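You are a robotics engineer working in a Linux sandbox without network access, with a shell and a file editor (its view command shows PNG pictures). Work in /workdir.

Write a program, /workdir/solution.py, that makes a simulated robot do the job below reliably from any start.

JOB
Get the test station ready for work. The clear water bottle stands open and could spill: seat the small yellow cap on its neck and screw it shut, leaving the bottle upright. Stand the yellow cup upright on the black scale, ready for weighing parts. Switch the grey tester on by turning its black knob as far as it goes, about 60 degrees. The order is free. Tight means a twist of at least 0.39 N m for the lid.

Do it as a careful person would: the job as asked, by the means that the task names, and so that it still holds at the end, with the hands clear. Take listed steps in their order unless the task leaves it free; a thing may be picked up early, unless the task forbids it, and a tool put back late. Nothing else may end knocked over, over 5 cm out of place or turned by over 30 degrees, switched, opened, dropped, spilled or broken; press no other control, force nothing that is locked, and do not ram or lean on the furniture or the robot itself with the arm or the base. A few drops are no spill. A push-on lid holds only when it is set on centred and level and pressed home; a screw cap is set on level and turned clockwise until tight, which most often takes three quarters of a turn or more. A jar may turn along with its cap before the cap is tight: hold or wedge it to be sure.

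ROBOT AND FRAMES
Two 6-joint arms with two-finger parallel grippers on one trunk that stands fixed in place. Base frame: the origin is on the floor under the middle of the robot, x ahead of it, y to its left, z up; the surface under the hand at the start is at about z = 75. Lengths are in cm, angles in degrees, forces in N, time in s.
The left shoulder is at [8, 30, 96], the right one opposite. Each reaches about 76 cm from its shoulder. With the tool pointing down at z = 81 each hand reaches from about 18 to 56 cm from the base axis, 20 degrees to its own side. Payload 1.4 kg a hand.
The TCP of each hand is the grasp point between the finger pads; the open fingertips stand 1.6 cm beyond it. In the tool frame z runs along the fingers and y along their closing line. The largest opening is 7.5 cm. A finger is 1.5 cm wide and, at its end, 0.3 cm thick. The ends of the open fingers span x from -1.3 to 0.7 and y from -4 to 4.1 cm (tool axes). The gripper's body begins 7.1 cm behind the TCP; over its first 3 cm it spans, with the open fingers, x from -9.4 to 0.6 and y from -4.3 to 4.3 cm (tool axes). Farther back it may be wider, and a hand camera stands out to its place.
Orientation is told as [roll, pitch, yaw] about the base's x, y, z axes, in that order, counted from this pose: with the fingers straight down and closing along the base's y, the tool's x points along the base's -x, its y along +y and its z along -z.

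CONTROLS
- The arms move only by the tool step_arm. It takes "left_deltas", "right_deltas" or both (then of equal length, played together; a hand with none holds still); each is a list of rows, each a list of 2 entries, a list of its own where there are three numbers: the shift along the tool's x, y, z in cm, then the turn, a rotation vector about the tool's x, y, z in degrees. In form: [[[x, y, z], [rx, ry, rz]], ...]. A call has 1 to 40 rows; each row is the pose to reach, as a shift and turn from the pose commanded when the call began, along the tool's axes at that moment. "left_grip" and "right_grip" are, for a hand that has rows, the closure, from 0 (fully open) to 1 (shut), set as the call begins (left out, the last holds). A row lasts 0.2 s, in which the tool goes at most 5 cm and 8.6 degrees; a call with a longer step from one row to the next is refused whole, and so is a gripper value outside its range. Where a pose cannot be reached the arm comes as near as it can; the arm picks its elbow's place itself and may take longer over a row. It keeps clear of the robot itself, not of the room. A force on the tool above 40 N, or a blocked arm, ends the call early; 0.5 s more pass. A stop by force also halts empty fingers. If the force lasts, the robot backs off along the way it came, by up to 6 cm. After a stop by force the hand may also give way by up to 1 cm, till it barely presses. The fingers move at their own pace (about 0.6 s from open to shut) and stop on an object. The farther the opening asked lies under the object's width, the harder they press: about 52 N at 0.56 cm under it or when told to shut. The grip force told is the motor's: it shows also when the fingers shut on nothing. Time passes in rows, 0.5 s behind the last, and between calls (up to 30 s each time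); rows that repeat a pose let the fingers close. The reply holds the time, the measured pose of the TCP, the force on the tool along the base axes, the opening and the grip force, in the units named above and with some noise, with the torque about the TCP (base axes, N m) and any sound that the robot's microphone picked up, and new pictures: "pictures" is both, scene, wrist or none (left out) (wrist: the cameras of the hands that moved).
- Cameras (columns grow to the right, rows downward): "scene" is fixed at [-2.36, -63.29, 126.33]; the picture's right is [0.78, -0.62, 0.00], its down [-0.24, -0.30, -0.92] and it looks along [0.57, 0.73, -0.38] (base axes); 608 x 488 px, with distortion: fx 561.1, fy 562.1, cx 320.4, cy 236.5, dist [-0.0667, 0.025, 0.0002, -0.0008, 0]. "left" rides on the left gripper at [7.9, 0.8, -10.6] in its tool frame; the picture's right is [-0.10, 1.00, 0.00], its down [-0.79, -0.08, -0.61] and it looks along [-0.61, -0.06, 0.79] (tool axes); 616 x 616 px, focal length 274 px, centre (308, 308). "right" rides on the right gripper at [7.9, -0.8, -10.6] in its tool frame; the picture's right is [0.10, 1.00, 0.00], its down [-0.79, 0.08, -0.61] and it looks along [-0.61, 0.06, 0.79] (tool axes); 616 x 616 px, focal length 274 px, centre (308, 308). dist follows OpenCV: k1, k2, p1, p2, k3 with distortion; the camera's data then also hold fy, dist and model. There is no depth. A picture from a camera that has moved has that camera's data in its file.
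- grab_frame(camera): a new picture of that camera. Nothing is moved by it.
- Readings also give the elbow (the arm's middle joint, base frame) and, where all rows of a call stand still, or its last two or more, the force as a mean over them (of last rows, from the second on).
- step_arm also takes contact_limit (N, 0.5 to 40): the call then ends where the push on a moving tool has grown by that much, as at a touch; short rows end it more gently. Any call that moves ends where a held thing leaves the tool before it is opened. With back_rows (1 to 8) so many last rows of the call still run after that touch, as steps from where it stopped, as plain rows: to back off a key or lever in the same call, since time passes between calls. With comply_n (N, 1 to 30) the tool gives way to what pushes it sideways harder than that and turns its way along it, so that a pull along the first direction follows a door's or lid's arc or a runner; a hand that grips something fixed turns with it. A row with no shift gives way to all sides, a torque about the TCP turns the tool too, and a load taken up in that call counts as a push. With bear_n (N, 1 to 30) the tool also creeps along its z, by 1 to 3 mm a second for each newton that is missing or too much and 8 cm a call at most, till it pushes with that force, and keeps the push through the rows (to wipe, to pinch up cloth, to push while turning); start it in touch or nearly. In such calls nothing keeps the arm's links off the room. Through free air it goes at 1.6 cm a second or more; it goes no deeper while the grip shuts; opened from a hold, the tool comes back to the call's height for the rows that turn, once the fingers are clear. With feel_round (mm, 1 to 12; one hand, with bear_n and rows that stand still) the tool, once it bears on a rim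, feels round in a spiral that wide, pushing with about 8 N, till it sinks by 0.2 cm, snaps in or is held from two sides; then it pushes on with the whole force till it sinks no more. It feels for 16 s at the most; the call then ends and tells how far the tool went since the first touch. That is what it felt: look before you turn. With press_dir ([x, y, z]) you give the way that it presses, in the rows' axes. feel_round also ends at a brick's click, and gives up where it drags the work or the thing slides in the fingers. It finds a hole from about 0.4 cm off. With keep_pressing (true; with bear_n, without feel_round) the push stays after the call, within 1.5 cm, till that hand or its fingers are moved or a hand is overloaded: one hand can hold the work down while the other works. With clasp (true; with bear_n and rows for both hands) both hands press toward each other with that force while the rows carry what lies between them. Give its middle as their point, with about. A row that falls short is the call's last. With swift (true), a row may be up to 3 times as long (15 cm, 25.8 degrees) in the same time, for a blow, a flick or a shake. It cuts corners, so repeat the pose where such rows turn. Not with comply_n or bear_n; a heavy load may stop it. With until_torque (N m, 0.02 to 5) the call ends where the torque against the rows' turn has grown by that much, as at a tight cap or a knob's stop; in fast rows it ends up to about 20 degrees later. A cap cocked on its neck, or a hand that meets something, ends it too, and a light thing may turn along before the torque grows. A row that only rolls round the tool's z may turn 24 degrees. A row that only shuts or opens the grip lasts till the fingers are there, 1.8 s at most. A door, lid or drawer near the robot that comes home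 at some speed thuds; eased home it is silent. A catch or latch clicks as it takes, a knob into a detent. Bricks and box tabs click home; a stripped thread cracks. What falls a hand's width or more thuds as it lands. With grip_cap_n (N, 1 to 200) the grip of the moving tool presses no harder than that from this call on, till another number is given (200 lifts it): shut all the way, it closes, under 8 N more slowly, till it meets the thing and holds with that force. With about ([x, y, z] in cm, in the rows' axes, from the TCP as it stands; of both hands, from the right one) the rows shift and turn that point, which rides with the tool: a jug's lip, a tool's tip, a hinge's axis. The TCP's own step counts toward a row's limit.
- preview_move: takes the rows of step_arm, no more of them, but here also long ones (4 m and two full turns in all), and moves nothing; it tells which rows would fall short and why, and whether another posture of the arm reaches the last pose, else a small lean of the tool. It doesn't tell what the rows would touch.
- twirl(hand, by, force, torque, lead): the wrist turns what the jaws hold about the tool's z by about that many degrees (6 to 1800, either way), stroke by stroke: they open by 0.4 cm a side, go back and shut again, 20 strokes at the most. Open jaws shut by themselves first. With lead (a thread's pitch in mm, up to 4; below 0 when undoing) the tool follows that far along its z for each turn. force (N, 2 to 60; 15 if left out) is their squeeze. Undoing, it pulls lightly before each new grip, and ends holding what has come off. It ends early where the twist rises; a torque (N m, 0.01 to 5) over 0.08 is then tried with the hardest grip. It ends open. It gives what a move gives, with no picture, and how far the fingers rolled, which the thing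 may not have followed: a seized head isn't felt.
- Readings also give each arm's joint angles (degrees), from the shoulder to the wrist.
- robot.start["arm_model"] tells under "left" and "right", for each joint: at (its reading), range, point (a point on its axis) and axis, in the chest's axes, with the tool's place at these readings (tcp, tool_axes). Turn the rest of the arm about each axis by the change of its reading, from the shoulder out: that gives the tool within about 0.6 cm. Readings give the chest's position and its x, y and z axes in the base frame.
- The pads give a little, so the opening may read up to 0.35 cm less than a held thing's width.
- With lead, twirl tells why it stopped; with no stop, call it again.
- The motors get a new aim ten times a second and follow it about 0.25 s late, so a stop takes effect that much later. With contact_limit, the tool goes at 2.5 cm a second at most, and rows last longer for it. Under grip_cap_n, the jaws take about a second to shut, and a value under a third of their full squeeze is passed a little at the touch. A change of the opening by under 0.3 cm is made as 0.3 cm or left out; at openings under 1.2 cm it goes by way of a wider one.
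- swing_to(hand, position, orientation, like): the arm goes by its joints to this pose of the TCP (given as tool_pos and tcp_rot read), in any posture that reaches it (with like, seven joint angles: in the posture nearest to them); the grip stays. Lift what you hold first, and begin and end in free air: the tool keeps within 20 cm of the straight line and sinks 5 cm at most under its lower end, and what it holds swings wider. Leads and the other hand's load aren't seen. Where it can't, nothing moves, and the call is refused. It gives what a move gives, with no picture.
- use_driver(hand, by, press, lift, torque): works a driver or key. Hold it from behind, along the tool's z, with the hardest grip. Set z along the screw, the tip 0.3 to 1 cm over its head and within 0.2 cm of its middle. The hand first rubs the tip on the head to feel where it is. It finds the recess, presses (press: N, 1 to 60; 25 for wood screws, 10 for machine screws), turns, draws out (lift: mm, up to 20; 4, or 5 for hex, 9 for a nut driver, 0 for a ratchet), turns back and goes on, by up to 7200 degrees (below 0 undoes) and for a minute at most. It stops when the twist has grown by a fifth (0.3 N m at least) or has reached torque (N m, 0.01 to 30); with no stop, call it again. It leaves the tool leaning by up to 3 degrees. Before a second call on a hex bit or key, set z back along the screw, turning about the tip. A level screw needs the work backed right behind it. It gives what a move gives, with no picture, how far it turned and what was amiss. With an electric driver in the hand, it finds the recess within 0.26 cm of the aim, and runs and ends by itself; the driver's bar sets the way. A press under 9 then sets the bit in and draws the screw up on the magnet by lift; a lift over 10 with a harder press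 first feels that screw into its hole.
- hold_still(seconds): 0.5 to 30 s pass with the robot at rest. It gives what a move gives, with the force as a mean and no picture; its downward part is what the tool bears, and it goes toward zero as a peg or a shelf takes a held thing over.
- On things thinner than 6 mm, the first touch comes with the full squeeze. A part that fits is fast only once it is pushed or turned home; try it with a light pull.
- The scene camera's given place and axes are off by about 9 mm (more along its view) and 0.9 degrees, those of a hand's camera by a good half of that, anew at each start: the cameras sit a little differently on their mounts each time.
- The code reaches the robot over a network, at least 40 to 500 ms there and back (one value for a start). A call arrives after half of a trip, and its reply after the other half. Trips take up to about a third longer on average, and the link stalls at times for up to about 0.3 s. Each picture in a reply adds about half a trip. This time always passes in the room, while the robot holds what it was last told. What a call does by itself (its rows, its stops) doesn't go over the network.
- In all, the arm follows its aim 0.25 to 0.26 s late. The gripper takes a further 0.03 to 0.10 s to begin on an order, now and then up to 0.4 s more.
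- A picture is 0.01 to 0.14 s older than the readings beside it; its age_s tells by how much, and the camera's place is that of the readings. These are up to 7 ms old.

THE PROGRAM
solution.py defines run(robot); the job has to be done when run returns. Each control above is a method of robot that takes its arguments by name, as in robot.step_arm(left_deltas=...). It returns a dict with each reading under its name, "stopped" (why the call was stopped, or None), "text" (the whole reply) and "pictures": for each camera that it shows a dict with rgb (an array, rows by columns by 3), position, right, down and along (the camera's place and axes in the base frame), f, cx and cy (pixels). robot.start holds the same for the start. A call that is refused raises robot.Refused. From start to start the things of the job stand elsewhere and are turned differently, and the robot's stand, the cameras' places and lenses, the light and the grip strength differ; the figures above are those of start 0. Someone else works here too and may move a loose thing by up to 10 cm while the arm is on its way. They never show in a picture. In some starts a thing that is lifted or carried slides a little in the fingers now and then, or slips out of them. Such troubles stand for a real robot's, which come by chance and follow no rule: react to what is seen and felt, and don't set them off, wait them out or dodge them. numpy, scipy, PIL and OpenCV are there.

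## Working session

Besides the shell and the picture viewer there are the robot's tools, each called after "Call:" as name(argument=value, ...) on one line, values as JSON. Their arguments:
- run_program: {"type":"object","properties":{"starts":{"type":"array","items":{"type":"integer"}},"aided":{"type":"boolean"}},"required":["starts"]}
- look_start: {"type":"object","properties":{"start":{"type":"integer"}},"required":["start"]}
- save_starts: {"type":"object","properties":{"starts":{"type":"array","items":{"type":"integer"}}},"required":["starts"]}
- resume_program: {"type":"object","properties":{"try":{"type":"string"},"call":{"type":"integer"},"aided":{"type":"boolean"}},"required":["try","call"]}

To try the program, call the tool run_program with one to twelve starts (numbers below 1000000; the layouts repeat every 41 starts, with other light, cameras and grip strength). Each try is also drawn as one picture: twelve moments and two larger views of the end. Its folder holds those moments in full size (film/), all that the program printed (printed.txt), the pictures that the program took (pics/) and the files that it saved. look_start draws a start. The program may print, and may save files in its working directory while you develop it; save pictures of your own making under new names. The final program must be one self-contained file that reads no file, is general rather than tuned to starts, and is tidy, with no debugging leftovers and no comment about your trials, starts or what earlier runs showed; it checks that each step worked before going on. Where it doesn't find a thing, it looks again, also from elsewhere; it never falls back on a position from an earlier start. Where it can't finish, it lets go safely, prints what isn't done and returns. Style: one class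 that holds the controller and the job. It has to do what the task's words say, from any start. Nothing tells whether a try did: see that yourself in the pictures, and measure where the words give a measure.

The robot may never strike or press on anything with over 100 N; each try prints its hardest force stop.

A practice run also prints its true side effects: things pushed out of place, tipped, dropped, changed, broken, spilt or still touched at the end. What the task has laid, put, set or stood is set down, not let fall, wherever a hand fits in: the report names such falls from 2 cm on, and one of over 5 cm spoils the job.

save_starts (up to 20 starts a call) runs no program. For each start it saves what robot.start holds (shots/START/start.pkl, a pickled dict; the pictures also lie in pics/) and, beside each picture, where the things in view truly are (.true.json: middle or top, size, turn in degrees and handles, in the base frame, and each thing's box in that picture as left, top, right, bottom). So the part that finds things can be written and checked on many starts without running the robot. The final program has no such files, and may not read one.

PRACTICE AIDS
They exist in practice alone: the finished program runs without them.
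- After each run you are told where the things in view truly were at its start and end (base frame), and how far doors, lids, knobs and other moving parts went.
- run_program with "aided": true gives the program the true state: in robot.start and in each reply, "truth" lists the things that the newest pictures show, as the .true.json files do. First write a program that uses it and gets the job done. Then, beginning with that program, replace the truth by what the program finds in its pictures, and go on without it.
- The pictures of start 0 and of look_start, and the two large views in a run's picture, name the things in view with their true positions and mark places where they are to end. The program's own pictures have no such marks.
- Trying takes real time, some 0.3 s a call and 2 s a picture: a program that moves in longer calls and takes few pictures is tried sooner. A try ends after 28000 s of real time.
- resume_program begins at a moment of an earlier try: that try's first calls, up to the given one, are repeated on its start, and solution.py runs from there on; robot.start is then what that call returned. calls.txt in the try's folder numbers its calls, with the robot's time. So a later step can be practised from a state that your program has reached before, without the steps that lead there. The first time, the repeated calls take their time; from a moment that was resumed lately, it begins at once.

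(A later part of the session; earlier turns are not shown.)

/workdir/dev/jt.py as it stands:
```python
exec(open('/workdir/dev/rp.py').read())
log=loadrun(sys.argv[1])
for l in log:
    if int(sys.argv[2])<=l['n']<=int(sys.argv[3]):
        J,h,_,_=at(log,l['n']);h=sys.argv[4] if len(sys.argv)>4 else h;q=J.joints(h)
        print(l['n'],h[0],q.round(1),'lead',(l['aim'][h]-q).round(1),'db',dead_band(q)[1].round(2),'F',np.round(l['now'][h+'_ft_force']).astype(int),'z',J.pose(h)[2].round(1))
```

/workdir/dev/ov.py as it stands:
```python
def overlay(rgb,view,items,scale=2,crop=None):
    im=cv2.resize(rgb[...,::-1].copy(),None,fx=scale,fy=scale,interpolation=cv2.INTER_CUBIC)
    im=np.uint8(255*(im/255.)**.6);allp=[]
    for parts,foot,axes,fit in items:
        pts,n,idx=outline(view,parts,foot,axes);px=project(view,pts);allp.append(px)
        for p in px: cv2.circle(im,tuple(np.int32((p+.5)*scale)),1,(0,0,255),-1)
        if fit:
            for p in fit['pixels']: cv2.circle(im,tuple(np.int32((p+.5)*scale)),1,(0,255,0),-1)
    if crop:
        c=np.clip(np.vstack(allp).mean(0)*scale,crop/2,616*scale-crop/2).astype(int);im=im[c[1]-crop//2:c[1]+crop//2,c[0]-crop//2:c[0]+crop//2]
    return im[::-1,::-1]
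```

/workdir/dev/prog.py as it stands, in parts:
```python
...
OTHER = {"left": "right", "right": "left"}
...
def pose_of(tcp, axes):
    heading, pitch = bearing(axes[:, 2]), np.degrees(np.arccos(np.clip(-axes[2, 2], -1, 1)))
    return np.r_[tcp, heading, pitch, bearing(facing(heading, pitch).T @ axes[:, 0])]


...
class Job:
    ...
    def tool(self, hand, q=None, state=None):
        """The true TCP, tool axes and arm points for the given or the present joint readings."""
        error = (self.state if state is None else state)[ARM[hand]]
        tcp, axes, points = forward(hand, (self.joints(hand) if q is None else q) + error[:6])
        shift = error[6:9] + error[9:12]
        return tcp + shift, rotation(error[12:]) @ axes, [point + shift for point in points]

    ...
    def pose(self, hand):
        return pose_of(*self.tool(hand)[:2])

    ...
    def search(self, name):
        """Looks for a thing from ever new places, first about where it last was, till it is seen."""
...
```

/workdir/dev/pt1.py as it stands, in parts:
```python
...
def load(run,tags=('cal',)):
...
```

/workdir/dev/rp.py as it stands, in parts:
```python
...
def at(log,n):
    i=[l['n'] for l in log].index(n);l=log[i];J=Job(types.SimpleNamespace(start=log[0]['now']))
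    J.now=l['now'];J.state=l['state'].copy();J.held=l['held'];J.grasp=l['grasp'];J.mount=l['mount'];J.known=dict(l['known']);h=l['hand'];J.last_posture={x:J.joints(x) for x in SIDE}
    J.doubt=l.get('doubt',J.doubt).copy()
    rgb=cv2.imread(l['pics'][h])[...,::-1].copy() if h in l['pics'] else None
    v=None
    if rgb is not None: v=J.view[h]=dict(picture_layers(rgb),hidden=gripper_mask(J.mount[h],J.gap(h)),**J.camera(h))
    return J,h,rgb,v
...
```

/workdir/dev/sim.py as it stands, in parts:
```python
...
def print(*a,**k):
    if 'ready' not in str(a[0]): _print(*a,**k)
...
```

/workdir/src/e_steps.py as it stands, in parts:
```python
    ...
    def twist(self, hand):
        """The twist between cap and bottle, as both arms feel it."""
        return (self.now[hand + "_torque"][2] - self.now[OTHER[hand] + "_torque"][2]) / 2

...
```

```bash
cd /workdir; export OMP_NUM_THREADS=1; cat > /tmp/s.py <<'EOF'
exec(open('/workdir/dev/rp.py').read())
import re
for d in sorted(glob.glob('/workdir/runs/040*')):
    run=d.split('/')[-1];log=pickle.load(open(d+'/log.pkl','rb'));txt=open(d+'/log.txt').read()
    for l in log: l['pics']={}
    ends=[int(m) for m in re.findall(r'^(\d+) +turn_cap',txt,re.M)]
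    grips=[int(m) for m in re.findall(r'^(\d+) \d+s grip . 0.0',txt,re.M)]
    out=[]
    for end in ends[-2:]:
      beg=max(g for g in grips if g<end)
      for l in log:
        if beg<=l['n']<=end:
            J,h,_,_=at(log,l['n']);o=OTHER[h];s=re.search(r'row (\d+)',l['now']['stopped'] or '')
            out.append(f"{J.pose(h)[3]:.0f}({pose_of(*J.tool(h,l['aim'][h])[:2])[3]:.0f}),{J.pose(o)[3]:.0f}:{J.twist(h):.2f}"+(f"S{s[1]}" if s else ''))
      out.append('|')
    print(run[-4:],*out)
EOF
python3 /tmp/s.py
```

```text
4120 9(9),63:0.03 -54(-58),61:0.39 -55(-59),61:0.48 -58(-62),61:0.50 -61(-65),61:0.57 | 9(9),62:0.01 -54(-58),61:0.90 -55(-59),61:0.88 -54(-54),62:0.34 |
4121 -14(-14),46:0.00 -79(-80),46:0.35 -82(-83),45:0.48 -85(-86),45:0.57 | -14(-14),45:-0.01 -78(-80),44:1.15 -80(-82),44:1.24 -79(-79),44:0.56 |
4122 13(13),69:-0.01 -51(-54),69:0.43 -53(-56),69:0.47 -56(-59),68:0.51 | 13(13),69:-0.03 -50(-54),68:0.79 -50(-54),68:0.71 -49(-49),68:0.31 |
4123 8(8),38:-0.01 -56(-58),37:0.41 -58(-61),37:0.43 -61(-64),37:0.57 | 9(8),38:0.16 -54(-58),36:1.18 -54(-58),36:1.23 -52(-53),37:0.47 |
4124 62(63),-59:-0.04 -2(-4),-59:0.39 -4(-6),-59:0.39 -6(-9),-59:0.45 | 62(62),-59:-0.02 16(16),-63:0.04S29 16(13),-63:0.71 19(18),-63:0.11 |
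4125 -11(-12),26:0.06 -75(-78),26:0.41 -77(-80),26:0.42 -80(-83),26:0.52 | -11(-11),26:-0.07 -75(-78),24:1.04 -77(-80),24:1.21 -75(-75),25:0.64 |
4126 -2(-3),45:0.01 -67(-69),44:0.49 -70(-71),44:0.53 -72(-74),44:0.57 | -2(-2),44:-0.01 -66(-69),42:1.27 -68(-70),42:1.23 -66(-66),43:0.65 |
4127 -13(-14),40:0.03 -78(-80),40:0.34 -80(-82),40:0.48 -83(-85),40:0.49 | -13(-14),40:0.04 -77(-80),38:1.06 -78(-81),38:1.06 -77(-77),38:0.35 |
4128 6(5),71:0.06 -58(-62),71:0.44 -60(-63),71:0.42 -63(-66),71:0.52 | 5(4),71:0.04 -57(-62),69:0.88 -57(-62),69:0.84 -55(-55),70:0.40 |
4130 15(14),43:-0.03 -50(-52),42:0.42 -51(-54),42:0.46 -55(-57),42:0.48 | 15(15),42:0.04 -49(-52),40:0.80 -50(-53),41:0.81 -49(-48),41:0.28 |
4131 19(18),71:0.03 -45(-48),70:0.40 -47(-49),70:0.35 -50(-52),70:0.46 | 19(18),70:0.12 -25(-25),68:0.03S27 -26(-28),68:0.63 -27(-31),68:0.95 -25(-26),68:0.20 |
4132 2(2),49:-0.01 -63(-65),48:0.38 -65(-67),48:0.53 -68(-70),48:0.54 | 2(2),49:-0.11 -61(-65),46:1.37 -62(-66),46:1.27 -60(-61),47:0.54 |
```

```bash
cd /workdir; export OMP_NUM_THREADS=1; awk '/== switch_on/{f=1} /== weigh_cup/{f=0} f' runs/040_start4127/log.txt | grep -v route | sed 's/ |.*//; s/miss \(\[[^]]*\]\) \[[^]]*\]/\1/; s/  */ /g' | cut -c1-130; grep "TEXT.*reach" runs/040_start4122/log.txt; python3 dev/jt.py 040_start4128 73 76 left
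```

```text
== switch_on
 plan no arm reaches the knob 8.9 
 right -1 [37. 65. 75.]
25 61s grip r 0.0 -> 0.05 0.0
26 68s go r [65.1 -6.9 81. -8. 64.5 74.5] [-0.12 0.03 -0.46] F [-4 -2 2] Tz 0.04 -0.01 gap 0.05 
27 look r scale[0.19 0.15] tester[0.2 0.25]
27 knob_angle 0.1s -3.0 0.0
== push_knob right -1 [37. 65. 75.] 0.2
28 71s go r [65.3 -6.8 81.3 -7.7 64.8 74.9] [-0.13 -0.01 -0.16] F [-4 -2 2] Tz 0.03 0.04 gap 0.05 
29 look r scale[0.18 0.13] tester[0.24 0.25]
30 74s go r [69. -7.2 79.6 -7.9 65. 75. ] [-0.02 0.06 -0.16] F [-7 -3 2] Tz -0.07 0.04 gap 0.05 
31 75s go r [69.2 -7.3 79.9 -8.2 65.2 74.9] [0.14 -0.01 0.14] F [0 0 -1] Tz 0.08 0.0 gap 0.05 
32 76s go r [69.1 -7.2 79.8 -8.4 65.1 74.5] [-0. 0.05 0.06] F [1 1 0] Tz -0.01 0.0 gap 0.05 
33 look r tester[0.25 0.25]
34 80s go r [71. -7.8 78.7 -7.8 65. 74.9] [-0.11 0.01 -0.21] F [-12 -5 4] Tz -0.07 0.03 gap 0.05 
35 81s go r [71.2 -7.7 79. -7.5 65.4 75.3] [0.07 0.1 0.15] F [-6 -3 3] Tz -0.04 -0.01 gap 0.05 
36 82s go r [71.2 -7.9 78.7 -7.9 65.2 74.8] [0.06 -0.12 -0.16] F [-1 0 0] Tz 0.02 0.05 gap 0.05 
37 83s go r [71.1 -7.7 78.7 -7.9 65.1 74.8] [-0.05 0.11 -0.18] F [0 0 -1] Tz 0.07 0.07 gap 0.05 
38 85s go r [72.2 -6.9 78.9 -8. 64.7 74.8] [0.1 -0.11 0.01] F [-6 -3 2] Tz 0.03 0.02 gap 0.05 
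39 88s go r [73. -6. 79.4 -9.4 65.7 74.3] [0.19 -3.42 -2.49] F [10 1 -3] Tz -0.05 -0.01 gap 0.05 
40 90s go r [70.6 -6.1 80.5 -7.7 67. 76.2] [0.08 -0.13 1.18] F [-2 -3 -2] Tz -0.01 0.01 gap 0.05 
41 92s go r [65.6 -6.7 81.8 -7.6 65.6 75.3] [0.17 0.09 0.29] F [4 2 -2] Tz 0.07 0.03 gap 0.05 
42 look r tester[0.26 0.24]
42 knob_angle 0.1s 2.0 1.0
== push_knob right -1 [37. 65. 75.] 0.35
43 look r scale[0.18 0.11] tester[0.29 0.24]
44 97s go r [69.1 -7.4 79.6 -7.5 64.7 74.9] [-0.04 -0.04 -0.32] F [-6 -2 3] Tz -0.05 0.0 gap 0.05 
45 98s go r [69.3 -7.2 80.1 -8.1 65.6 75. ] [0.14 0.14 0.26] F [0 0 -1] Tz 0.03 0.0 gap 0.05 
46 99s go r [69.1 -7.3 79.8 -8.4 64.8 74.2] [-0.06 0.02 -0. ] F [2 1 -1] Tz 0.01 0.0 gap 0.05 
47 look r tester[0.3 0.25]
48 102s go r [71.2 -7.7 79.1 -7.5 65.1 75.2] [0.01 0.12 0.02] F [-7 -1 3] Tz -0.06 0.01 gap 0.05 
49 104s go r [72.1 -6.9 78.7 -7.8 64.6 75. ] [-0.08 -0.06 -0.34] F [-12 -5 4] Tz 0.07 -0.01 gap 0.05 
50 107s go r [72.8 -5.1 79. -7.8 65. 74.2] [0.04 -3.3 -3.68] F [15 3 -6] Tz 0.07 0.04 gap 0.05 
51 109s go r [71.1 -5.3 82.4 -5.9 68.3 77.6] [0.49 0.75 2.9 ] F [-5 -2 1] Tz 0.1 -0.02 gap 0.04 
52 112s go r [65.1 -7. 81.1 -7.7 64.4 75. ] [-0.37 -0.21 -0.51] F [-1 -1 -2] Tz 0.09 0.02 gap 0.05 
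53 113s go r [65.3 -6.8 81.3 -7.6 64.7 74.7] [-0.18 0.01 -0.13] F [-4 -2 2] Tz -0.01 0.01 gap 0.05 
54 look r scale[0.19 0.09] tester[0.32 0.24]
54 knob_angle 0.0s 40.0 42.9
== push_knob right -1 [37. 65. 75.] 0.0
55 look r scale[0.18 0.08] tester[0.33 0.24]
56 117s go r [69.1 -7.3 79.3 -7.9 65.1 74.9] [-0.01 -0.01 -0.23] F [-6 -2 2] Tz -0.06 -0.01 gap 0.05 
57 118s go r [69.3 -7.3 79.8 -8.1 65.8 75.1] [0.17 -0.03 0.25] F [1 1 -1] Tz -0.03 0.02 gap 0.05 
58 120s go r [69.2 -7.1 79.6 -8.1 65.5 74.7] [0. 0.18 0.1 ] F [-2 -2 -1] Tz -0.01 -0.01 gap 0.05 
59 121s go r [69.3 -7.3 79.6 -8.5 65. 74.5] [0.08 -0.07 0.06] F [1 0 -1] Tz 0.04 0.01 gap 0.05 
60 look r tester[0.32 0.22]
61 124s go r [71.2 -7.7 78.6 -7.8 65.1 74.8] [0.01 0.09 -0.15] F [-14 -5 4] Tz -0.06 -0.01 gap 0.05 
62 125s go r [71.2 -7.9 78.6 -8.1 65.3 74.9] [-0.1 -0.06 -0.09] F [4 1 -3] Tz 0.05 0.01 gap 0.05 
63 127s go r [72.2 -7. 78.5 -8.1 64.9 74.8] [0. -0.14 -0.22] F [-5 -2 3] Tz 0.02 0.01 gap 0.05 
 TEXT 64 ['heard: click']
64 130s go r [72.3 -1.7 79.9 -1.9 66.8 78. ] [-0.47 -0.32 -2.8 ] F [8 3 -3] Tz -0.01 0.0 gap 0.05 heard: click
65 133s go r [70.5 -6.1 79.4 -6.9 65.3 76.1] [-0.1 -0.07 0.25] F [-3 -1 -2] Tz 0.05 0.0 gap 0.05 
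66 135s go r [65.4 -6.7 81.1 -7.8 64.9 75. ] [-0.1 0.08 -0.12] F [5 1 -3] Tz 0.05 0.0 gap 0.05 
67 look r scale[0.16 0.06] tester[0.33 0.23]
67 knob_angle 0.1s 60.0 60.0
  TEXT 103 ["left hand out of reach, approached as far as the arm can: row 1 (row 1: the arm can't take that pose from this posture; short by 0.0 cm and 3.0 degrees)"]
  TEXT 130 ["left hand out of reach, approached as far as the arm can: row 1 (row 1: the arm can't take that pose from this posture; short by 0.0 cm and 3.0 degrees)"]
73 l [-8.7 51.9 77.4 11.  -4.4  5.8] lead [-0.1 -1.  -0.6  0.5 -0.1 -0. ] db 1.01 F [ 1  1 -2] z 80.9
75 l [-8.7 43.5 60.4 36.2 -4.4  5.8] lead [0. 0. 0. 0. 0. 0.] db 0.98 F [ 2  1 -2] z 94.7
76 l [-8.7 43.5 60.3 36.3 -4.3  5.8] lead [-0.  -0.1  0.1 -0.1 -0.   0. ] db 0.98 F [-2  1 -1] z 94.6
```

```bash
cd /workdir; ls; wc -l src/*.py; cat build.sh; cat src/c_job.py
```

```text
build.sh
dev
pics
runs
shots
solution.py
src
start0
  184 src/a_geom.py
  332 src/b_see.py
  287 src/c_job.py
  317 src/d_move.py
  366 src/e_steps.py
 1486 total
#!/bin/sh
cd /workdir
cat src/[a-z]_*.py > dev/prog.py
if [ "$1" = final ]; then cp dev/prog.py solution.py; else cat dev/prog.py dev/hooks.py > solution.py; fi
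python3 -m pyflakes dev/prog.py 2>/dev/null; python3 -c "import ast;ast.parse(open('solution.py').read())"; wc -l dev/prog.py


# One estimate holds what is unknown. For each arm: the errors of its six joint readings, the shift of
# its base, and a shift and turn of the hand that hold only near the present posture. For each thing:
# the place of its foot and its heading.
ARM = {"left": np.arange(15), "right": np.arange(15, 30)}
THINGS = ("tester", "scale", "cup", "bottle", "cap")
SLOT = {name: 30 + 4 * k + np.arange(4) for k, name in enumerate(THINGS)}
SLOT["neck"] = SLOT["bottle"]
JOINT_DOUBT = np.array([0.7, 0.8, 1.0, 3.2, 1.8, 2.6])
LOCAL_DOUBT = np.array([0.12, 0.12, 0.12, 0.3, 0.3, 0.3])

# For each obstacle: the clearance that must be kept, the one that is wished for, and the weight of that wish.
MARGINS = {"table": (0.0, 3.0, 2.0), "stand": (1.5, 4.0, 5.0), "arm": (1.2, 7.0, 15.0), "bottle": (1.3, 6.0, 40.0),
           "cup": (1.0, 5.0, 15.0), "tester": (0.8, 4.0, 10.0), "scale": (0.8, 3.0, 10.0), "cap": (0.3, 2.0, 3.0),
           "unseen bottle": (1.0, 3.0, 5.0), "moved bottle": (-np.inf, 2.0, 0.4), "moved cup": (-np.inf, 2.0, 0.15),
           "joints": (0.0, 10.0, 4.0), "stretch": (-np.inf, 14.0, 10.0), "mount": (0.8, 3.5, 10.0)}
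POSTS = {"bottle": ((BOTTLE_RADIUS, 15.5), (2.6, 18.0), (1.6, BOTTLE_HEIGHT + 0.5)),
         "cup": ((CUP_RIM, CUP_HEIGHT),), "cap": ((CAP_RADIUS, CAP_HEIGHT),)}
CUP_FILL = np.array([[3.3, 3.0], [5.5, 3.4], [8.0, 3.8]])
BOXES = {"tester": (((0.1, -3.4, 0), (13, 11.9, 7.5)), ((-0.9, 7.6, 2.7), (0, 9.4, 4.5)), ((-7.5, -3.4, 0), (0, 11.9, 0.9))),
         "scale": (((-11, -8.5, 0), (11, 8.5, 2.1)),)}
CLUTTER_HEIGHT = 14.0

# For each loose thing: the opening to come in with, the least and the most it reads when held, and the squeeze.
MAX_GAP = 7.5
GRIPS = {"cup": (4.5, 0.08, 2.0, 25.0), "cap": (4.7, 2.8, 3.4, 25.0), "neck": (4.5, 2.8, 3.4, 60.0),
         "bottle": (MAX_GAP, 5.2, 6.8, 42.0)}

# Poses of the left hand that sweep its side of the bench from above the bottle's height.
SURVEY = np.array([[30, 48, 103, 55, 22, 0], [46, 40, 103, 25, 25, 0], [44, 22, 103, -50, 28, 0],
                   [47, 15, 103, -8, 25, 0], [30, 16, 104, -10, 15, 0]], float)
PARKED = np.array([30, 38, 104, 15, 25, 0], float)
MIRROR = {hand: np.array([1, side, 1, side, 1, side]) for hand, side in SIDE.items()}

FINGERTIP = np.array([0.7, 0.0, 1.6])
CAP_SEATED = 20.65
BOTTLE_GRASP = np.array([0.0, 0.0, 11.0, 0.0, 85.0, 0.0])

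# The ways in to the things, as shifts from the grasp: ahead, to the left and up.
WAYS = {"cup": np.array([[-1.0, 0.0, 8.0], [0.0, 0.0, 3.5], [0.0, 0.0, 0.0]]),
        "cap": np.array([[-1.0, 0.0, 7.0], [0.0, 0.0, 3.0], [0.0, 0.0, 0.0]]),
        "neck": np.array([[0.0, 0.0, 5.1], [0.0, 0.0, 4.0], [0.0, 0.0, 0.0]]),
        "bottle": np.array([[-12.0, 0.0, 3.0], [-8.5, 0.0, 0.7], [0.0, 0.0, 0.0]])}

# The fingertips' way at the knob: the place in the tester's frame and how far short of it they stand.
PUSH_WAY = np.array([[-0.8, 2.0, 0.0, 6.0], [-0.8, 2.0, 0.0, 2.0], [-0.4, 2.0, 0.0, 0.0], [-0.4, 0.6, 0.0, 0.0],
                     [-0.4, -0.6, 0.0, 0.0], [-1.4, 0.6, 0.0, 1.0]])
PUSHES = ((0.2, 9.0), (0.35, 11.0), (0.0, 12.0), (0.2, 14.0))

# The cap's way on to the neck: how far ahead of its seat and above it it is, and how far its near edge dips.
SEAT_WAY = ((-1.0, 1.3, 10.0), (-1.0, 0.5, 10.0), (0.7, 0.3, 10.0), (0.6, 0.1, 0.0), (0.0, 0.1, 0.0))
TIGHT = 0.68
RIM_GAP, SEATED_GAP, HOME_GAP = 1.5, 0.8, 0.34
CAP_PITCHES = (18, 30, 42, 48, 52)


def cap_grasp(pitch):
    """The fingertips just above the table on either side of the cap."""
    return posed(np.array([-0.1 - 0.012 * (42 - pitch), 0.0, 0.12]), [0.0, pitch, 0.0], FINGERTIP)


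def leaned(grasp, lean):
    """A grasp of the cap with the hand turned about the cap's middle by this rotation vector."""
    middle, turn = CAP_HEIGHT / 2 * UP, rotation(lean)
    return grasp_of(pose_of(middle + turn @ (grasp[:3] - middle), turn @ axes_of(grasp)), np.zeros(3))


def squared(grasp):
    """A grasp of the cap once the fingers have centred it between them and set it square to their pads."""
    closing = axes_of(grasp)[:, 1]
    grasp = shifted(grasp, (CAP_HEIGHT / 2 * UP - grasp[:3]) @ closing * closing)
    return leaned(grasp, np.degrees(np.cross(closing, unit(closing * [1, 1, 0]))))


def neck_grasp(pitch):
    """The fingers on either side of the seated cap, reaching down past its edge."""
    return shifted(cap_grasp(pitch), (CAP_SEATED - 1.1) * UP)


def rim_grasp(side, pitch):
    """The fingers pinch the cup's sloping wall on its left (1) or right (-1), one inside and one outside."""
    sin, cos = np.sin(np.radians(pitch)), np.cos(np.radians(pitch))
    depth = min(2.0, 3.4 * cos / sin)
    behind = depth * sin / cos
    ahead = 1.5 * cos + max(depth - 1.5 * sin, 0) * (8.6 * cos - 7.1 * sin) / (8.6 * sin + 7.1 * cos)
    lean = about(0, -4.7 * side)
    axes = lean @ facing(0.0, pitch)
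    tip = np.array([0.0, side * (CUP_RIM - 0.2), CUP_HEIGHT]) + lean @ [(behind - ahead) / 2, 0.0, -depth]
    return grasp_of(pose_of(tip - axes @ FINGERTIP, axes), np.zeros(3))


def way_in(name, poses):
    """For any array of poses at a thing, the poses by which the hand comes in."""
    stops = shifted(poses[..., None, :], WAYS[name] @ flip(about(2, poses[..., 3])))
    if name == "cup":
        # Leaning any farther, the camera would look over the cup.
        stops[..., 0, 4] = np.minimum(stops[..., 0, 4], 60.0)
    return stops


def chosen(plans, complaint):
    """The rest of the plan whose cost, its first entry, is least."""
    cost, *plan = min(plans, key=lambda plan: plan[0], default=[np.inf])
    if np.isinf(cost):
        raise RuntimeError(complaint)
    return plan


class Job:
    """Drives both arms, keeps the estimate of the bench and does the three parts of the job."""

    def __init__(self, robot):
        self.robot = robot
        self.now = robot.start
        self.aim = {hand: self.joints(hand) for hand in SIDE}
        self.trim = {hand: np.zeros((2, 6)) for hand in SIDE}
        self.mount = {hand: (LENS_PLACE * [1, side, 1], LENS_AXES * np.outer([1, side, 1], [side, 1, 1]))
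                      for hand, side in SIDE.items()}
        self.held = {hand: None for hand in SIDE}
        self.lifted = {hand: False for hand in SIDE}
        self.adrift = {hand: False for hand in SIDE}
        self.way_out = {hand: [] for hand in SIDE}
        self.grasp = {}
        self.view = {}
        self.known = {}
        self.cap_seated = False
        self.clicks = 0
        self.random = np.random.default_rng(0)
        self.state = np.zeros(30 + 4 * len(THINGS))
        self.doubt = np.zeros((len(self.state),) * 2)
        self.last_posture = dict(self.aim)
        for hand, q in self.aim.items():
            # At rest the TCP is read nearly right, so the base shift all but cancels the joint errors.
            spread = np.diag(np.r_[JOINT_DOUBT, 0.4, 0.4, 0.4, LOCAL_DOUBT])
            spread[6:9, :6] = (forward(hand, q)[0] - forward(hand, q + np.diag(JOINT_DOUBT))[0]).T
            self.doubt[np.ix_(ARM[hand], ARM[hand])] = spread @ spread.T

    # Where the hands and the things are

    def joints(self, hand):
        axes = Rotation.from_euler("xyz", self.now[hand + "_tcp_rot"], degrees=True).as_matrix() @ TOOL_DOWN
        return inverse(hand, np.array(self.now[hand + "_tool_pos"]), axes)

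    def gap(self, hand):
        return self.now[hand + "_finger_gap"]

    def tool(self, hand, q=None, state=None):
        """The true TCP, tool axes and arm points for the given or the present joint readings."""
        error = (self.state if state is None else state)[ARM[hand]]
        tcp, axes, points = forward(hand, (self.joints(hand) if q is None else q) + error[:6])
        shift = error[6:9] + error[9:12]
        return tcp + shift, rotation(error[12:]) @ axes, [point + shift for point in points]

    def solve(self, hand, poses):
        """The joint readings at which the hand truly has these poses."""
        error = self.state[ARM[hand]]
        axes = rotation(-error[12:]) @ axes_of(poses)
        return inverse(hand, poses[..., :3] - error[6:9] - error[9:12], axes) - error[:6]

    def pose(self, hand):
        return pose_of(*self.tool(hand)[:2])

    def camera(self, hand, q=None, state=None):
        tcp, axes, _ = self.tool(hand, q, state)
        return {"place": tcp + axes @ self.mount[hand][0], "axes": axes @ self.mount[hand][1]}

    def foot(self, name):
        return self.state[SLOT[name][:3]]

    def heading(self, name):
        return self.state[SLOT[name][3]]

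    def point(self, name, local):
        return self.foot(name) + np.asarray(local) @ about(2, self.heading(name)).T

    def afresh(self, name, foot, heading, lift):
        """The estimate with all forgotten about one thing but how high it stands."""
        state, doubt, slot = self.state.copy(), self.doubt.copy(), SLOT[name]
        state[slot] = foot[0], foot[1], TABLE + lift, heading
        doubt[slot], doubt[:, slot] = 0.0, 0.0
        doubt[slot, slot] = 100.0, 100.0, 0.07 ** 2, 400.0 * (name in ("tester", "scale"))
        return state, doubt

    def forget(self, name, near):
        """Gives up a thing's place; a search for it will begin near the given one."""
        self.state, self.doubt = self.afresh(name, near, 0.0, 0.0)
        self.known = {other: far for other, far in self.known.items() if SLOT[other] is not SLOT[name]}

    def unsettle(self, name, by):
        """Allows for a thing having slid about so far."""
        self.doubt[SLOT[name][:2], SLOT[name][:2]] += by ** 2

    def fuse(self, hand, name, fit, state, doubt):
        """A Kalman update from a thing's edges: its misfit, the new estimate and the new doubt."""
        q, slot = self.joints(hand), SLOT[name]

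        def misfit(x):
            points = x[slot[:3]] + fit["points"] @ about(2, x[slot[3]]).T
            return ((project(self.camera(hand, q, x), points) - fit["pixels"]) * fit["normal"]).sum(1)

        count = len(fit["part"])
        noise = 0.3 * max(1.0, count / 16) * np.eye(count) + 0.1 * (fit["part"] == fit["part"][:, None])
        # The ends of the ring lie in shade, most of all under the cap, so its width says little about its range.
        size_doubt = (0.12 if self.cap_seated else 0.02) * (name == "neck")
        sight = fit["foot"] + fit["points"].mean(0) - self.camera(hand)["place"]
        slope, best = np.zeros((count, len(state))), state
        for _ in range(3):
            base = misfit(best)
            for k in np.r_[ARM[hand], slot]:
                slope[:, k] = (misfit(best + 1e-3 * (np.arange(len(state)) == k)) - base) * 1e3
            surprise = slope @ (best - state) - base
            size = slope[:, slot[:3]] @ sight * size_doubt
            weights = np.linalg.inv(slope @ doubt @ slope.T + noise + np.outer(size, size))
            gain = doubt @ slope.T @ weights
            best = state + gain @ surprise
        doubt = doubt - gain @ slope @ doubt
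        return surprise @ weights @ surprise, best, (doubt + doubt.T) / 2

    def sightings(self, view, name):
        """Fits of a thing: first where it is expected, then wherever else it may show."""
        if name in self.known and self.believable(view, name, self.foot(name)):
            for spread in (0.6, 2.0):
                fit = fit_shape(view, SHAPES[name], self.foot(name), about(2, self.heading(name)), spread)
                if trust(name, fit):
                    yield fit
        for foot, heading in guesses(view, name):
            nearer = norm(foot - view["place"]) < self.known.get(name, np.inf)
            if (nearer or norm(foot - self.foot(name)) < 15) and self.believable(view, name, foot):
                fit = fit_shape(view, SHAPES[name], foot, about(2, heading))
                if trust(name, fit) == 2:
                    yield fit

    def accept(self, hand, name, fit):
        """Takes a fit into the estimate if it agrees with it; only one beyond doubt may show a free thing moved."""
        lift = SCALE_HEIGHT * (name in ("cup", "cap") and self.on_scale(fit["foot"], 0.0))
        moved = self.fuse(hand, name, fit, *self.afresh(name, fit["foot"], bearing(fit["axes"][:, 0]), lift))
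        unmoved = self.fuse(hand, name, fit, self.state, self.doubt) if name in self.known else (np.inf,)
        agrees = unmoved[0] < moved[0] + 7 * trust(name, fit)
        movable = trust(name, fit) == 2 and not (name == "neck" and self.hand_with("bottle"))
        if moved[0] > (30 if name == "neck" else 15) * trust(name, fit) or not (agrees or movable):
            return False
        _, self.state, self.doubt = unmoved if agrees else moved
        self.known[name] = min(self.known.get(name, np.inf), fit["range"])
        return True

    def frame(self, hand, rgb):
        """A picture just taken, with the camera's place and the pixels that the hand hides."""
        return dict(picture_layers(rgb), hidden=gripper_mask(self.mount[hand], self.gap(hand)), **self.camera(hand))

    def study(self, hand, rgb, names, wary=False):
        """Improves the estimate from a picture just taken, the sure sightings first, and tells which things it shows."""
        q, local = self.joints(hand), ARM[hand][9:]
        kept = np.exp(-norm(q - self.last_posture[hand]) / 40)
        self.last_posture[hand] = q
        self.state[local] *= kept
        self.doubt[local] *= kept
        self.doubt[:, local] *= kept
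        self.doubt[local, local] += (1 - kept ** 2) * LOCAL_DOUBT ** 2
        view = self.view[hand] = self.frame(hand, rgb)
        seen, unsure = set(), []
        for name in names:
            view.update(self.camera(hand))
            for fit in self.sightings(view, name):
                if trust(name, fit) < 2:
                    unsure.append((name, fit))
                elif self.accept(hand, name, fit):
                    seen.add(name)
                    break
        for name, fit in unsure:
            if not wary and name not in seen and self.accept(hand, name, fit):
                seen.add(name)
        view.update(self.camera(hand))
        return seen

    def on_scale(self, foot, margin):
        return "scale" in self.known and box_distance(
            foot * [1, 1, 0], self.foot("scale"), self.heading("scale"), (-11, -8.5, -200), (11, 8.5, 200)) < -margin

    def believable(self, view, name, foot):
        """Nothing stands on the tester, and a cap seen through the bottle is not where it seems."""
        if name == "cap" and "bottle" in self.known:
            sight = np.linspace(view["place"], foot + UP, 40)
            if post_distance(sight, self.foot("bottle"), BOTTLE_RADIUS, 17.0).min() < 1.0:
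                return False
        return name == "tester" or "tester" not in self.known or box_distance(
            foot * [1, 1, 0], self.foot("tester"), self.heading("tester"), (-7.5, -3.4, -200), (13, 11.8, 200)) > 0
```

```bash
cd /workdir; cat src/d_move.py
```

```text
    # What the arms must keep clear of

    def body(self, hand, q, gap):
        """Centres and radii of spheres that fill the arm, the hand and a cup in it."""
        tcp, axes, (shoulder, elbow, knuckle, wrist, motor) = self.tool(hand, q)
        spheres = [(FINGER + [0, gap / 2, 0, 0]) * [1, side, 1, 1] for side in (-1, 1)]
        spheres.append(HAND_BODY * [1, SIDE[hand], 1, 1])
        if self.held[hand] == "cup":
            grasp, (heights, radii) = self.grasp[hand], CUP_FILL.T
            spheres.append(np.c_[(np.outer(heights, UP) - grasp[:3]) @ axes_of(grasp), radii])
        spheres = np.vstack(spheres)
        links = [shoulder + t * (elbow - shoulder) for t in (0.35, 0.7, 1.0)]
        links += [elbow + t * (knuckle - elbow) for t in (0.2, 0.4, 0.6, 0.8, 1.0)] + [wrist, motor]
        centres = np.concatenate([tcp[..., None, :] + spheres[:, :3] @ flip(axes), np.stack(links, -2)], -2)
        return centres, np.r_[spheres[:, 3], 4.0, 4.0, 5.0, 5.0, 4.5, 4.0, 3.8, 4.0, 3.3, 3.3]

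    def distances(self, hand, points, other):
        """How far these points are from each obstacle; other is the other arm's joints and opening, if it counts."""
        found = {"table": points[..., 2] - TABLE, "stand": box_distance(points, 0.0, 0.0, (-12, -43, 0), (17.5, 43, 86.5))}
        if other:
            centres, radii = self.body(OTHER[hand], *other)
            squares = (points ** 2).sum(-1)[..., None] - 2 * points @ centres.T + (centres ** 2).sum(1)
            found["arm"] = (np.sqrt(abs(squares)) - radii).min(-1)
        for name, posts in POSTS.items():
            if name in self.known and self.held[hand] != name:
                found[name] = np.min([post_distance(points, self.foot(name), *post) for post in posts], 0)
                if name != "cap" and name not in self.held.values():
                    found["moved " + name] = np.maximum(post_distance(points, self.foot(name), 13.0, posts[-1][1]), 0)
        for name, boxes in BOXES.items():
            if name in self.known:
                found[name] = np.min([box_distance(points, self.foot(name), self.heading(name), *b) for b in boxes], 0)
        if "bottle" not in self.known:
            found["unseen bottle"] = np.where(points[..., 0] > 20, points[..., 2] - TABLE - BOTTLE_HEIGHT, 50.0)
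        return found

    def clearances(self, hand, q, gap=None, other=None):
        """The room left to each obstacle for any array of joint readings, and how low the arm then is."""
        centres, radii = self.body(hand, q, self.gap(hand) if gap is None else gap)
        other = (self.joints(OTHER[hand]), self.gap(OTHER[hand])) if other is None else other
        found = {name: far - radii for name, far in self.distances(hand, centres, other).items()}
        room = {name: far.min(-1) for name, far in found.items()}
        room["joints"], room["stretch"] = joint_slack(q), q[..., 2] - JOINT_LOW[2]
        room["mount"] = (norm(centres - arm_base(hand) + 6.0 * UP) - radii)[..., :-10].min(-1) - 10.5
        return room, (np.clip(1 - found["table"] / CLUTTER_HEIGHT, 0, 1) ** 2).mean(-1)

    def risk(self, hand, poses, least=None, **options):
        """A cost for each pose, infinite where it can't be taken; least sets some margins anew or lifts them."""
        least, q = least or {}, self.solve(hand, poses)
        able = joint_slack(q) >= least.get("joints", 0.0)
        room, lowness = self.clearances(hand, q[able], **options)
        cost = np.full(able.shape, np.inf)
        cost[able] = lowness * 4.0 * (self.held[hand] != "cup")
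        for name, far in room.items():
            needed, wished, weight = MARGINS[name]
            needed = least.get(name, needed)
            if needed is not None:
                cost[able] += np.where(far < needed, np.inf, weight * np.maximum(1 - far / wished, 0) ** 2)
        return cost

    def route(self, hand, goal):
        """The stops of a cheap clear way to a pose; a cup in the hand is kept upright."""
        start = self.pose(hand)
        ends = self.clearances(hand, self.solve(hand, np.array([start, goal])))[0]
        least = {name: min(MARGINS[name][0] - 3 * (name == "joints"), far.min() - 0.3) for name, far in ends.items()}
        for count in (25, 50, 100):
            stops = start + self.random.choice([0, 0, 0.3, 0.5, 0.7, 1, 1], (20 * count, 1)) * change(start, goal)
            offsets = self.random.normal(size=stops.shape) * [4, 4, 12, 20, 15, 15]
            offsets[:, 2] = abs(offsets[:, 2])
            offsets[:, :2] += unit((arm_base(hand) - stops[:, :3])[:, :2]) * self.random.uniform(0, 14, (len(stops), 1))
            if self.held[hand] == "cup":
                offsets *= [2, 2, 0.4, 1, 0, 0]
            stops = stops + offsets * self.random.uniform(0.1, 1.6, (len(stops), 1))
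            lifts = [shifted(end, np.outer([4, 9, 15, 22], UP)) for end in (start, goal)]
            stops = np.vstack(lifts + [stops[stops[:, 4] > 8]])
            risk = self.risk(hand, stops, least)
            usable = np.flatnonzero(np.isfinite(risk))
            usable = np.union1d(usable[:2 * count], usable[np.argsort(risk[usable])[:count]])
            way = self.link(hand, np.vstack([start, stops[usable], goal]), np.r_[0.0, risk[usable], 0.0], least)
            if way is not None:
                return way
        raise RuntimeError(f"the {hand} arm finds no clear way")

    def link(self, hand, stops, risk, least):
        """The cheapest chain of straight legs from the first stop to the last; legs are checked only as needed."""
        length = span(change(stops[:, None], stops))
        cost, checked = 8 + length * (1 + (risk[:, None] + risk) / 3), np.zeros(length.shape, bool)
        for _ in range(300):
            total, before = dijkstra(cost, indices=0, return_predecessors=True)
            if np.isinf(total[-1]):
                break
            way = [len(stops) - 1]
            while way[0]:
                way.insert(0, before[way[0]])
            legs = [(i, j) for i, j in zip(way, way[1:]) if not checked[i, j]]
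            if not legs:
                return stops[way[1:]]
            for i, j in legs:
                poses = stops[i] + np.linspace(0, 1, int(length[i, j] / 1.5) + 3)[:, None] * change(stops[i], stops[j])
                cost[i, j] = cost[j, i] = 8 + length[i, j] * (1 + self.risk(hand, poses, least).mean())
                checked[i, j] = checked[j, i] = True
        return None

    # Moving

    def rows(self, hand, aims):
        """The shifts and turns that take the tool from its commanded pose to each of these joint aims."""
        tcp, axes, _ = forward(hand, np.vstack([self.aim[hand], aims]))
        return {hand + "_deltas": np.stack([(tcp[1:] - tcp[0]) @ axes[0], rotvec(axes[0].T @ axes[1:])], 1).tolist()}

    def allowed(self, hand, poses):
        """Whether the robot's own guard against hitting itself lets the hand go through these poses."""
        return "fall short" not in self.robot.preview_move(**self.rows(hand, self.solve(hand, poses)))["text"]

    def command(self, hand, aims, **options):
        """Sends joint aims as rows, split where a row would be too long, and tells why they were stopped, if so."""
        aims = np.vstack([self.aim[hand], aims])
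        tcp, axes, _ = forward(hand, aims)
        size = np.maximum(norm(np.diff(tcp, axis=0)) / 4.5, norm(rotvec(flip(axes[:-1]) @ axes[1:])) / 7.8)
        aims = np.vstack([np.linspace(a, b, int(n) + 2)[1:] for a, b, n in zip(aims, aims[1:], size)])
        for batch in np.split(aims, range(40, len(aims), 40)):
            self.now = self.robot.step_arm(**self.rows(hand, batch), **options)
            self.clicks += "click" in self.now["text"]
            self.aim[hand], stopped = batch[-1], self.now["stopped"]
            if stopped or "out of reach" in self.now["text"]:
                self.aim[hand] = self.joints(hand)
                if "torque grew" not in (stopped or ""):
                    self.adrift[OTHER[hand]] |= OTHER[hand] in (stopped or "")
                    self.regain(hand)
                short = norm(forward(hand, batch[-1])[0] - self.now[hand + "_tool_pos"])
                return stopped or ("a pose is out of reach" if short > 2.5 else None)

    def regain(self, hand):
        """After a stop or a row that fell short the commanded pose is unknown; this sets it to the measured one."""
        self.adrift[hand] = True
        with contextlib.suppress(self.robot.Refused):
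            self.robot.swing_to(hand=hand, position=self.now[hand + "_tool_pos"],
                                orientation=self.now[hand + "_tcp_rot"], like=self.now[hand + "_joint angles"])
            self.aim[hand], self.adrift[hand] = self.joints(hand), False

    def drive(self, hand, track, free=True, **options):
        """Goes through joint readings, leading each joint by its friction.

        A free move teaches the friction anew and must not be stopped; one in touch tells why it was, if so.
        """
        if free and self.adrift[hand]:
            self.regain(hand)
        q, track = self.joints(hand), np.clip(track, JOINT_LOW - JOINT_SPARE, JOINT_HIGH + JOINT_SPARE)
        self.trim[hand] *= np.exp(-norm(track[-1] - q) / 80)
        lead, way, aims = self.aim[hand] - q, np.zeros(6), []
        for target, step in zip(track, np.diff(np.vstack([q, track]), axis=0)):
            low, high = np.outer([-1, 1], dead_band(target)) + self.trim[hand]
            way = np.clip(way + 12 * step, -1, 1)
            lead = np.clip(lead + 6 * step * (high - low), low, high)
            aims.append(target + lead)
        stopped = self.command(hand, aims, **options)
        if stopped and free:
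            raise RuntimeError(f"the {hand} arm was stopped: {stopped}")
        if free:
            miss = np.clip(self.joints(hand) - track[-1], -0.8, 0.8) * (abs(way) > 0.99)
            self.trim[hand] -= miss * (0.4 + np.outer([-0.2, 0.2], way))
        return stopped

    def track(self, hand, poses):
        """The joint readings that come nearest to these poses, which must be all but within reach."""
        track = np.clip(self.solve(hand, poses), JOINT_LOW - JOINT_SPARE, JOINT_HIGH + JOINT_SPARE)
        if norm(self.tool(hand, track)[0] - poses[:, :3]).max() > 2.0:
            raise RuntimeError(f"a pose lies beyond the {hand} arm's reach")
        return track

    def follow(self, hand, poses, **options):
        return self.drive(hand, self.track(hand, poses), **options)

    def press(self, hand, poses, force, rise=6, **options):
        """Goes through poses in touch with something, the push of the fingertips rising to this force over some rows."""
        track = self.track(hand, poses)
        tcp, axes, _ = self.tool(hand, track[:, None] + np.vstack([np.zeros(6), np.eye(6)]))
        tips = tcp + FINGERTIP[2] * axes[..., 2]
        give = np.degrees((tips[:, 1:] - tips[:, :1]) @ force / 100) / STIFFNESS
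        share = np.minimum(np.arange(1, len(track) + 1) / rise, 1)[:, None]
        return self.drive(hand, track + share * give, free=False, **options)

    def move(self, hand, goal, pace=1.0, **options):
        """Goes straight to a pose, easing in and out, by about pace centimetres a row."""
        start = self.pose(hand)
        step = change(start, goal)
        t = np.linspace(0, 1, int(span(step * [1, 1, 1, 2, 2, 2]) / pace) + 4)[1:, None]
        self.follow(hand, start + step * (t * t * (3 - 2 * t) + np.sin(t * np.pi / 2)) / 2, **options)

    def reach(self, hand, goal, pace=0.6, within=0.15):
        """Goes straight to a pose and makes up for what is missed, chiefly with the joints that stick least."""
        self.move(hand, goal, pace)
        for _ in range(3):
            q = self.joints(hand)
            tcp, axes, _ = self.tool(hand, np.vstack([q, q + np.eye(6)]))
            misses = np.c_[tcp - goal[:3], 0.07 * rotvec(axes @ axes_of(goal).T)]
            if norm(misses[0]) < within:
                return
            slope, damping = misses[1:] - misses[0], np.diag([0.05, 0.45, 0.3, 0.05, 0.05, 0.05]) ** 2
            step = -np.linalg.solve(slope @ slope.T + damping, slope @ misses[0])
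            self.drive(hand, q + np.outer([0.5, 1, 1], step * (abs(step) > 0.07)))

    def travel(self, hand, goal, pace=2.4, within=0.5):
        if span(change(self.pose(hand), goal)) > within:
            for stop in self.route(hand, goal):
                self.move(hand, stop, pace)

    def withdraw(self, hand):
        """Takes the hand back out of a tight place by the way that it came in."""
        if self.way_out[hand]:
            # After a touch, the play in the joints may lie the other way.
            self.doubt[ARM[hand][9:], ARM[hand][9:]] += LOCAL_DOUBT ** 2
        while self.way_out[hand]:
            self.move(hand, self.way_out[hand].pop(), 0.8, free=False)

    def park(self, hand):
        self.withdraw(hand)
        self.travel(hand, PARKED * MIRROR[hand], within=3.0)

    def grip(self, hand, gap, force=30.0):
        self.command(hand, [self.aim[hand]], **{hand + "_grip": 1 - gap / MAX_GAP, "grip_cap_n": force})

    # Looking

    def photograph(self, hand):
        self.command(hand, [self.aim[hand]], pictures="wrist")
        return self.now["pictures"][hand]["rgb"]

    def loose_names(self):
        return [name for name in THINGS if not (self.hand_with(name) or name == "cap" and self.cap_seated)]

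    def look(self, hand):
        return self.study(hand, self.photograph(hand), self.loose_names())

    def survey(self):
        """Lifts both hands above the bottle's height, sweeps the bench and learns how the cameras sit."""
        for hand in SIDE:
            pose = self.pose(hand)
            start = np.r_[pose[:3], 0.0, 0.0, 0.0]
            goal = np.r_[pose[:2], max(pose[2], 102.5), 0.0, 28.0 if pose[0] < 45 else 36.0, 0.0]
            self.follow(hand, np.linspace(start, goal, 9)[1:])
        for hand in SIDE:
            replies = [self.robot.start]
            for pose in SURVEY * MIRROR[hand]:
                self.move(hand, pose, 2.8)
                self.photograph(hand)
                replies.append(self.now)
            images = [reply["pictures"][hand]["rgb"] for reply in replies]
            self.mount[hand] = fit_mount(hand, images)
            for self.now, image in zip(replies, images):
                self.study(hand, image, self.loose_names(), wary=True)
            self.move(hand, PARKED * MIRROR[hand], 2.8)

    def find(self, *names):
        for name in names:
            if name not in self.known:
                self.search(name)

    def search(self, name):
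        """Looks for a thing from ever new places, first about where it last was, till it is seen."""
        spots = block(np.arange(15, 91, 3.0), np.arange(-78, 79, 3.0), (TABLE,))
        hope = 0.02 + np.exp(-norm(spots - self.foot(name)) ** 2 / 300)
        heights = np.vstack([piece["points"] for piece in SHAPES[name]])[:, 2]
        poses, worth = {}, {}
        for hand in (hand for hand in SIDE if not self.held[hand]):
            grid = np.array(list(itertools.product(
                (22, 32, 42, 52), range(-10, 66, 15), (104,), range(-70, 71, 28), (15, 30, 45), (0,))), float)
            poses[hand] = (grid * MIRROR[hand])[np.isfinite(self.risk(hand, grid * MIRROR[hand], other=()))]
            hidden, rows = gripper_mask(self.mount[hand], self.gap(hand)), []
            for q in self.solve(hand, poses[hand]):
                view = dict(self.camera(hand, q), hidden=hidden)
                shown = [in_sight(view, project(view, spots + z * UP)) for z in (heights.min(), heights.max())]
                rows.append(shown[0] * shown[1] * np.clip((55 - norm(spots - view["place"])) / 25, 0, 1))
            worth[hand] = np.array(rows)
        for _ in range(12 if worth else 0):
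            hand = max(worth, key=lambda h: (worth[h] @ hope).max())
            best = (worth[hand] @ hope).argmax()
            if not self.held[OTHER[hand]]:
                self.park(OTHER[hand])
            hope = hope * (1 - 0.7 * worth[hand][best])
            worth[hand][best] = 0
            if np.isfinite(self.risk(hand, poses[hand][best])):
                self.travel(hand, poses[hand][best])
                if name in self.look(hand):
                    return
        raise RuntimeError(f"the {name} is nowhere to be seen")

    def sight(self, hand, name):
        """Looks at a thing that is about to be worked on, and gives up the plan if it is elsewhere."""
        was = self.foot(name)
        if name not in self.study(hand, self.photograph(hand), [name] if name == "neck" else self.loose_names()):
            self.forget(name, was)
            raise RuntimeError(f"the {name} is not where it was")
        if norm(self.foot(name) - was) > 2.0:
            raise RuntimeError(f"the {name} has been moved")

    def check_grasp(self, hand, anew=True):
        """Makes sure that the held thing is still there, and measures how it now sits in the fingers."""
        name, grasp = self.held[hand], self.grasp[hand]
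        if anew:
            self.look(hand)
        view = dict(self.view[hand], place=self.mount[hand][0], axes=self.mount[hand][1])
        foot = -grasp[:3] @ axes_of(grasp)
        for spread in (0.6, 1.5):
            # The fingers hide the cap's sides, so the picture tells only how high it sits.
            fit = fit_shape(view, SHAPES[name], foot, axes_of(grasp).T, spread, (6.0, 6.0, 6.0), name == "cap")
            if trust(name, fit):
                lean = np.cross(axes_of(grasp)[2], fit["axes"][:, 2])
                noise = 0.08 if name == "cap" else 0.04
                axes = rotation(np.degrees(lean) * np.clip(norm(lean) / noise - 1, 0, 1)) @ axes_of(grasp).T
                foot = fit["foot"] + (fit["axes"] - axes) @ fit["points"].mean(0)
                self.grasp[hand] = grasp_of(pose_of(-foot @ axes, axes.T), np.zeros(3))
                return fit
        if self.gap(hand) < GRIPS[name][1]:
            self.forget(name, self.pose(hand))
            self.held[hand], self.lifted[hand] = None, False
            raise RuntimeError(f"the {name} has slipped out of the fingers")
```

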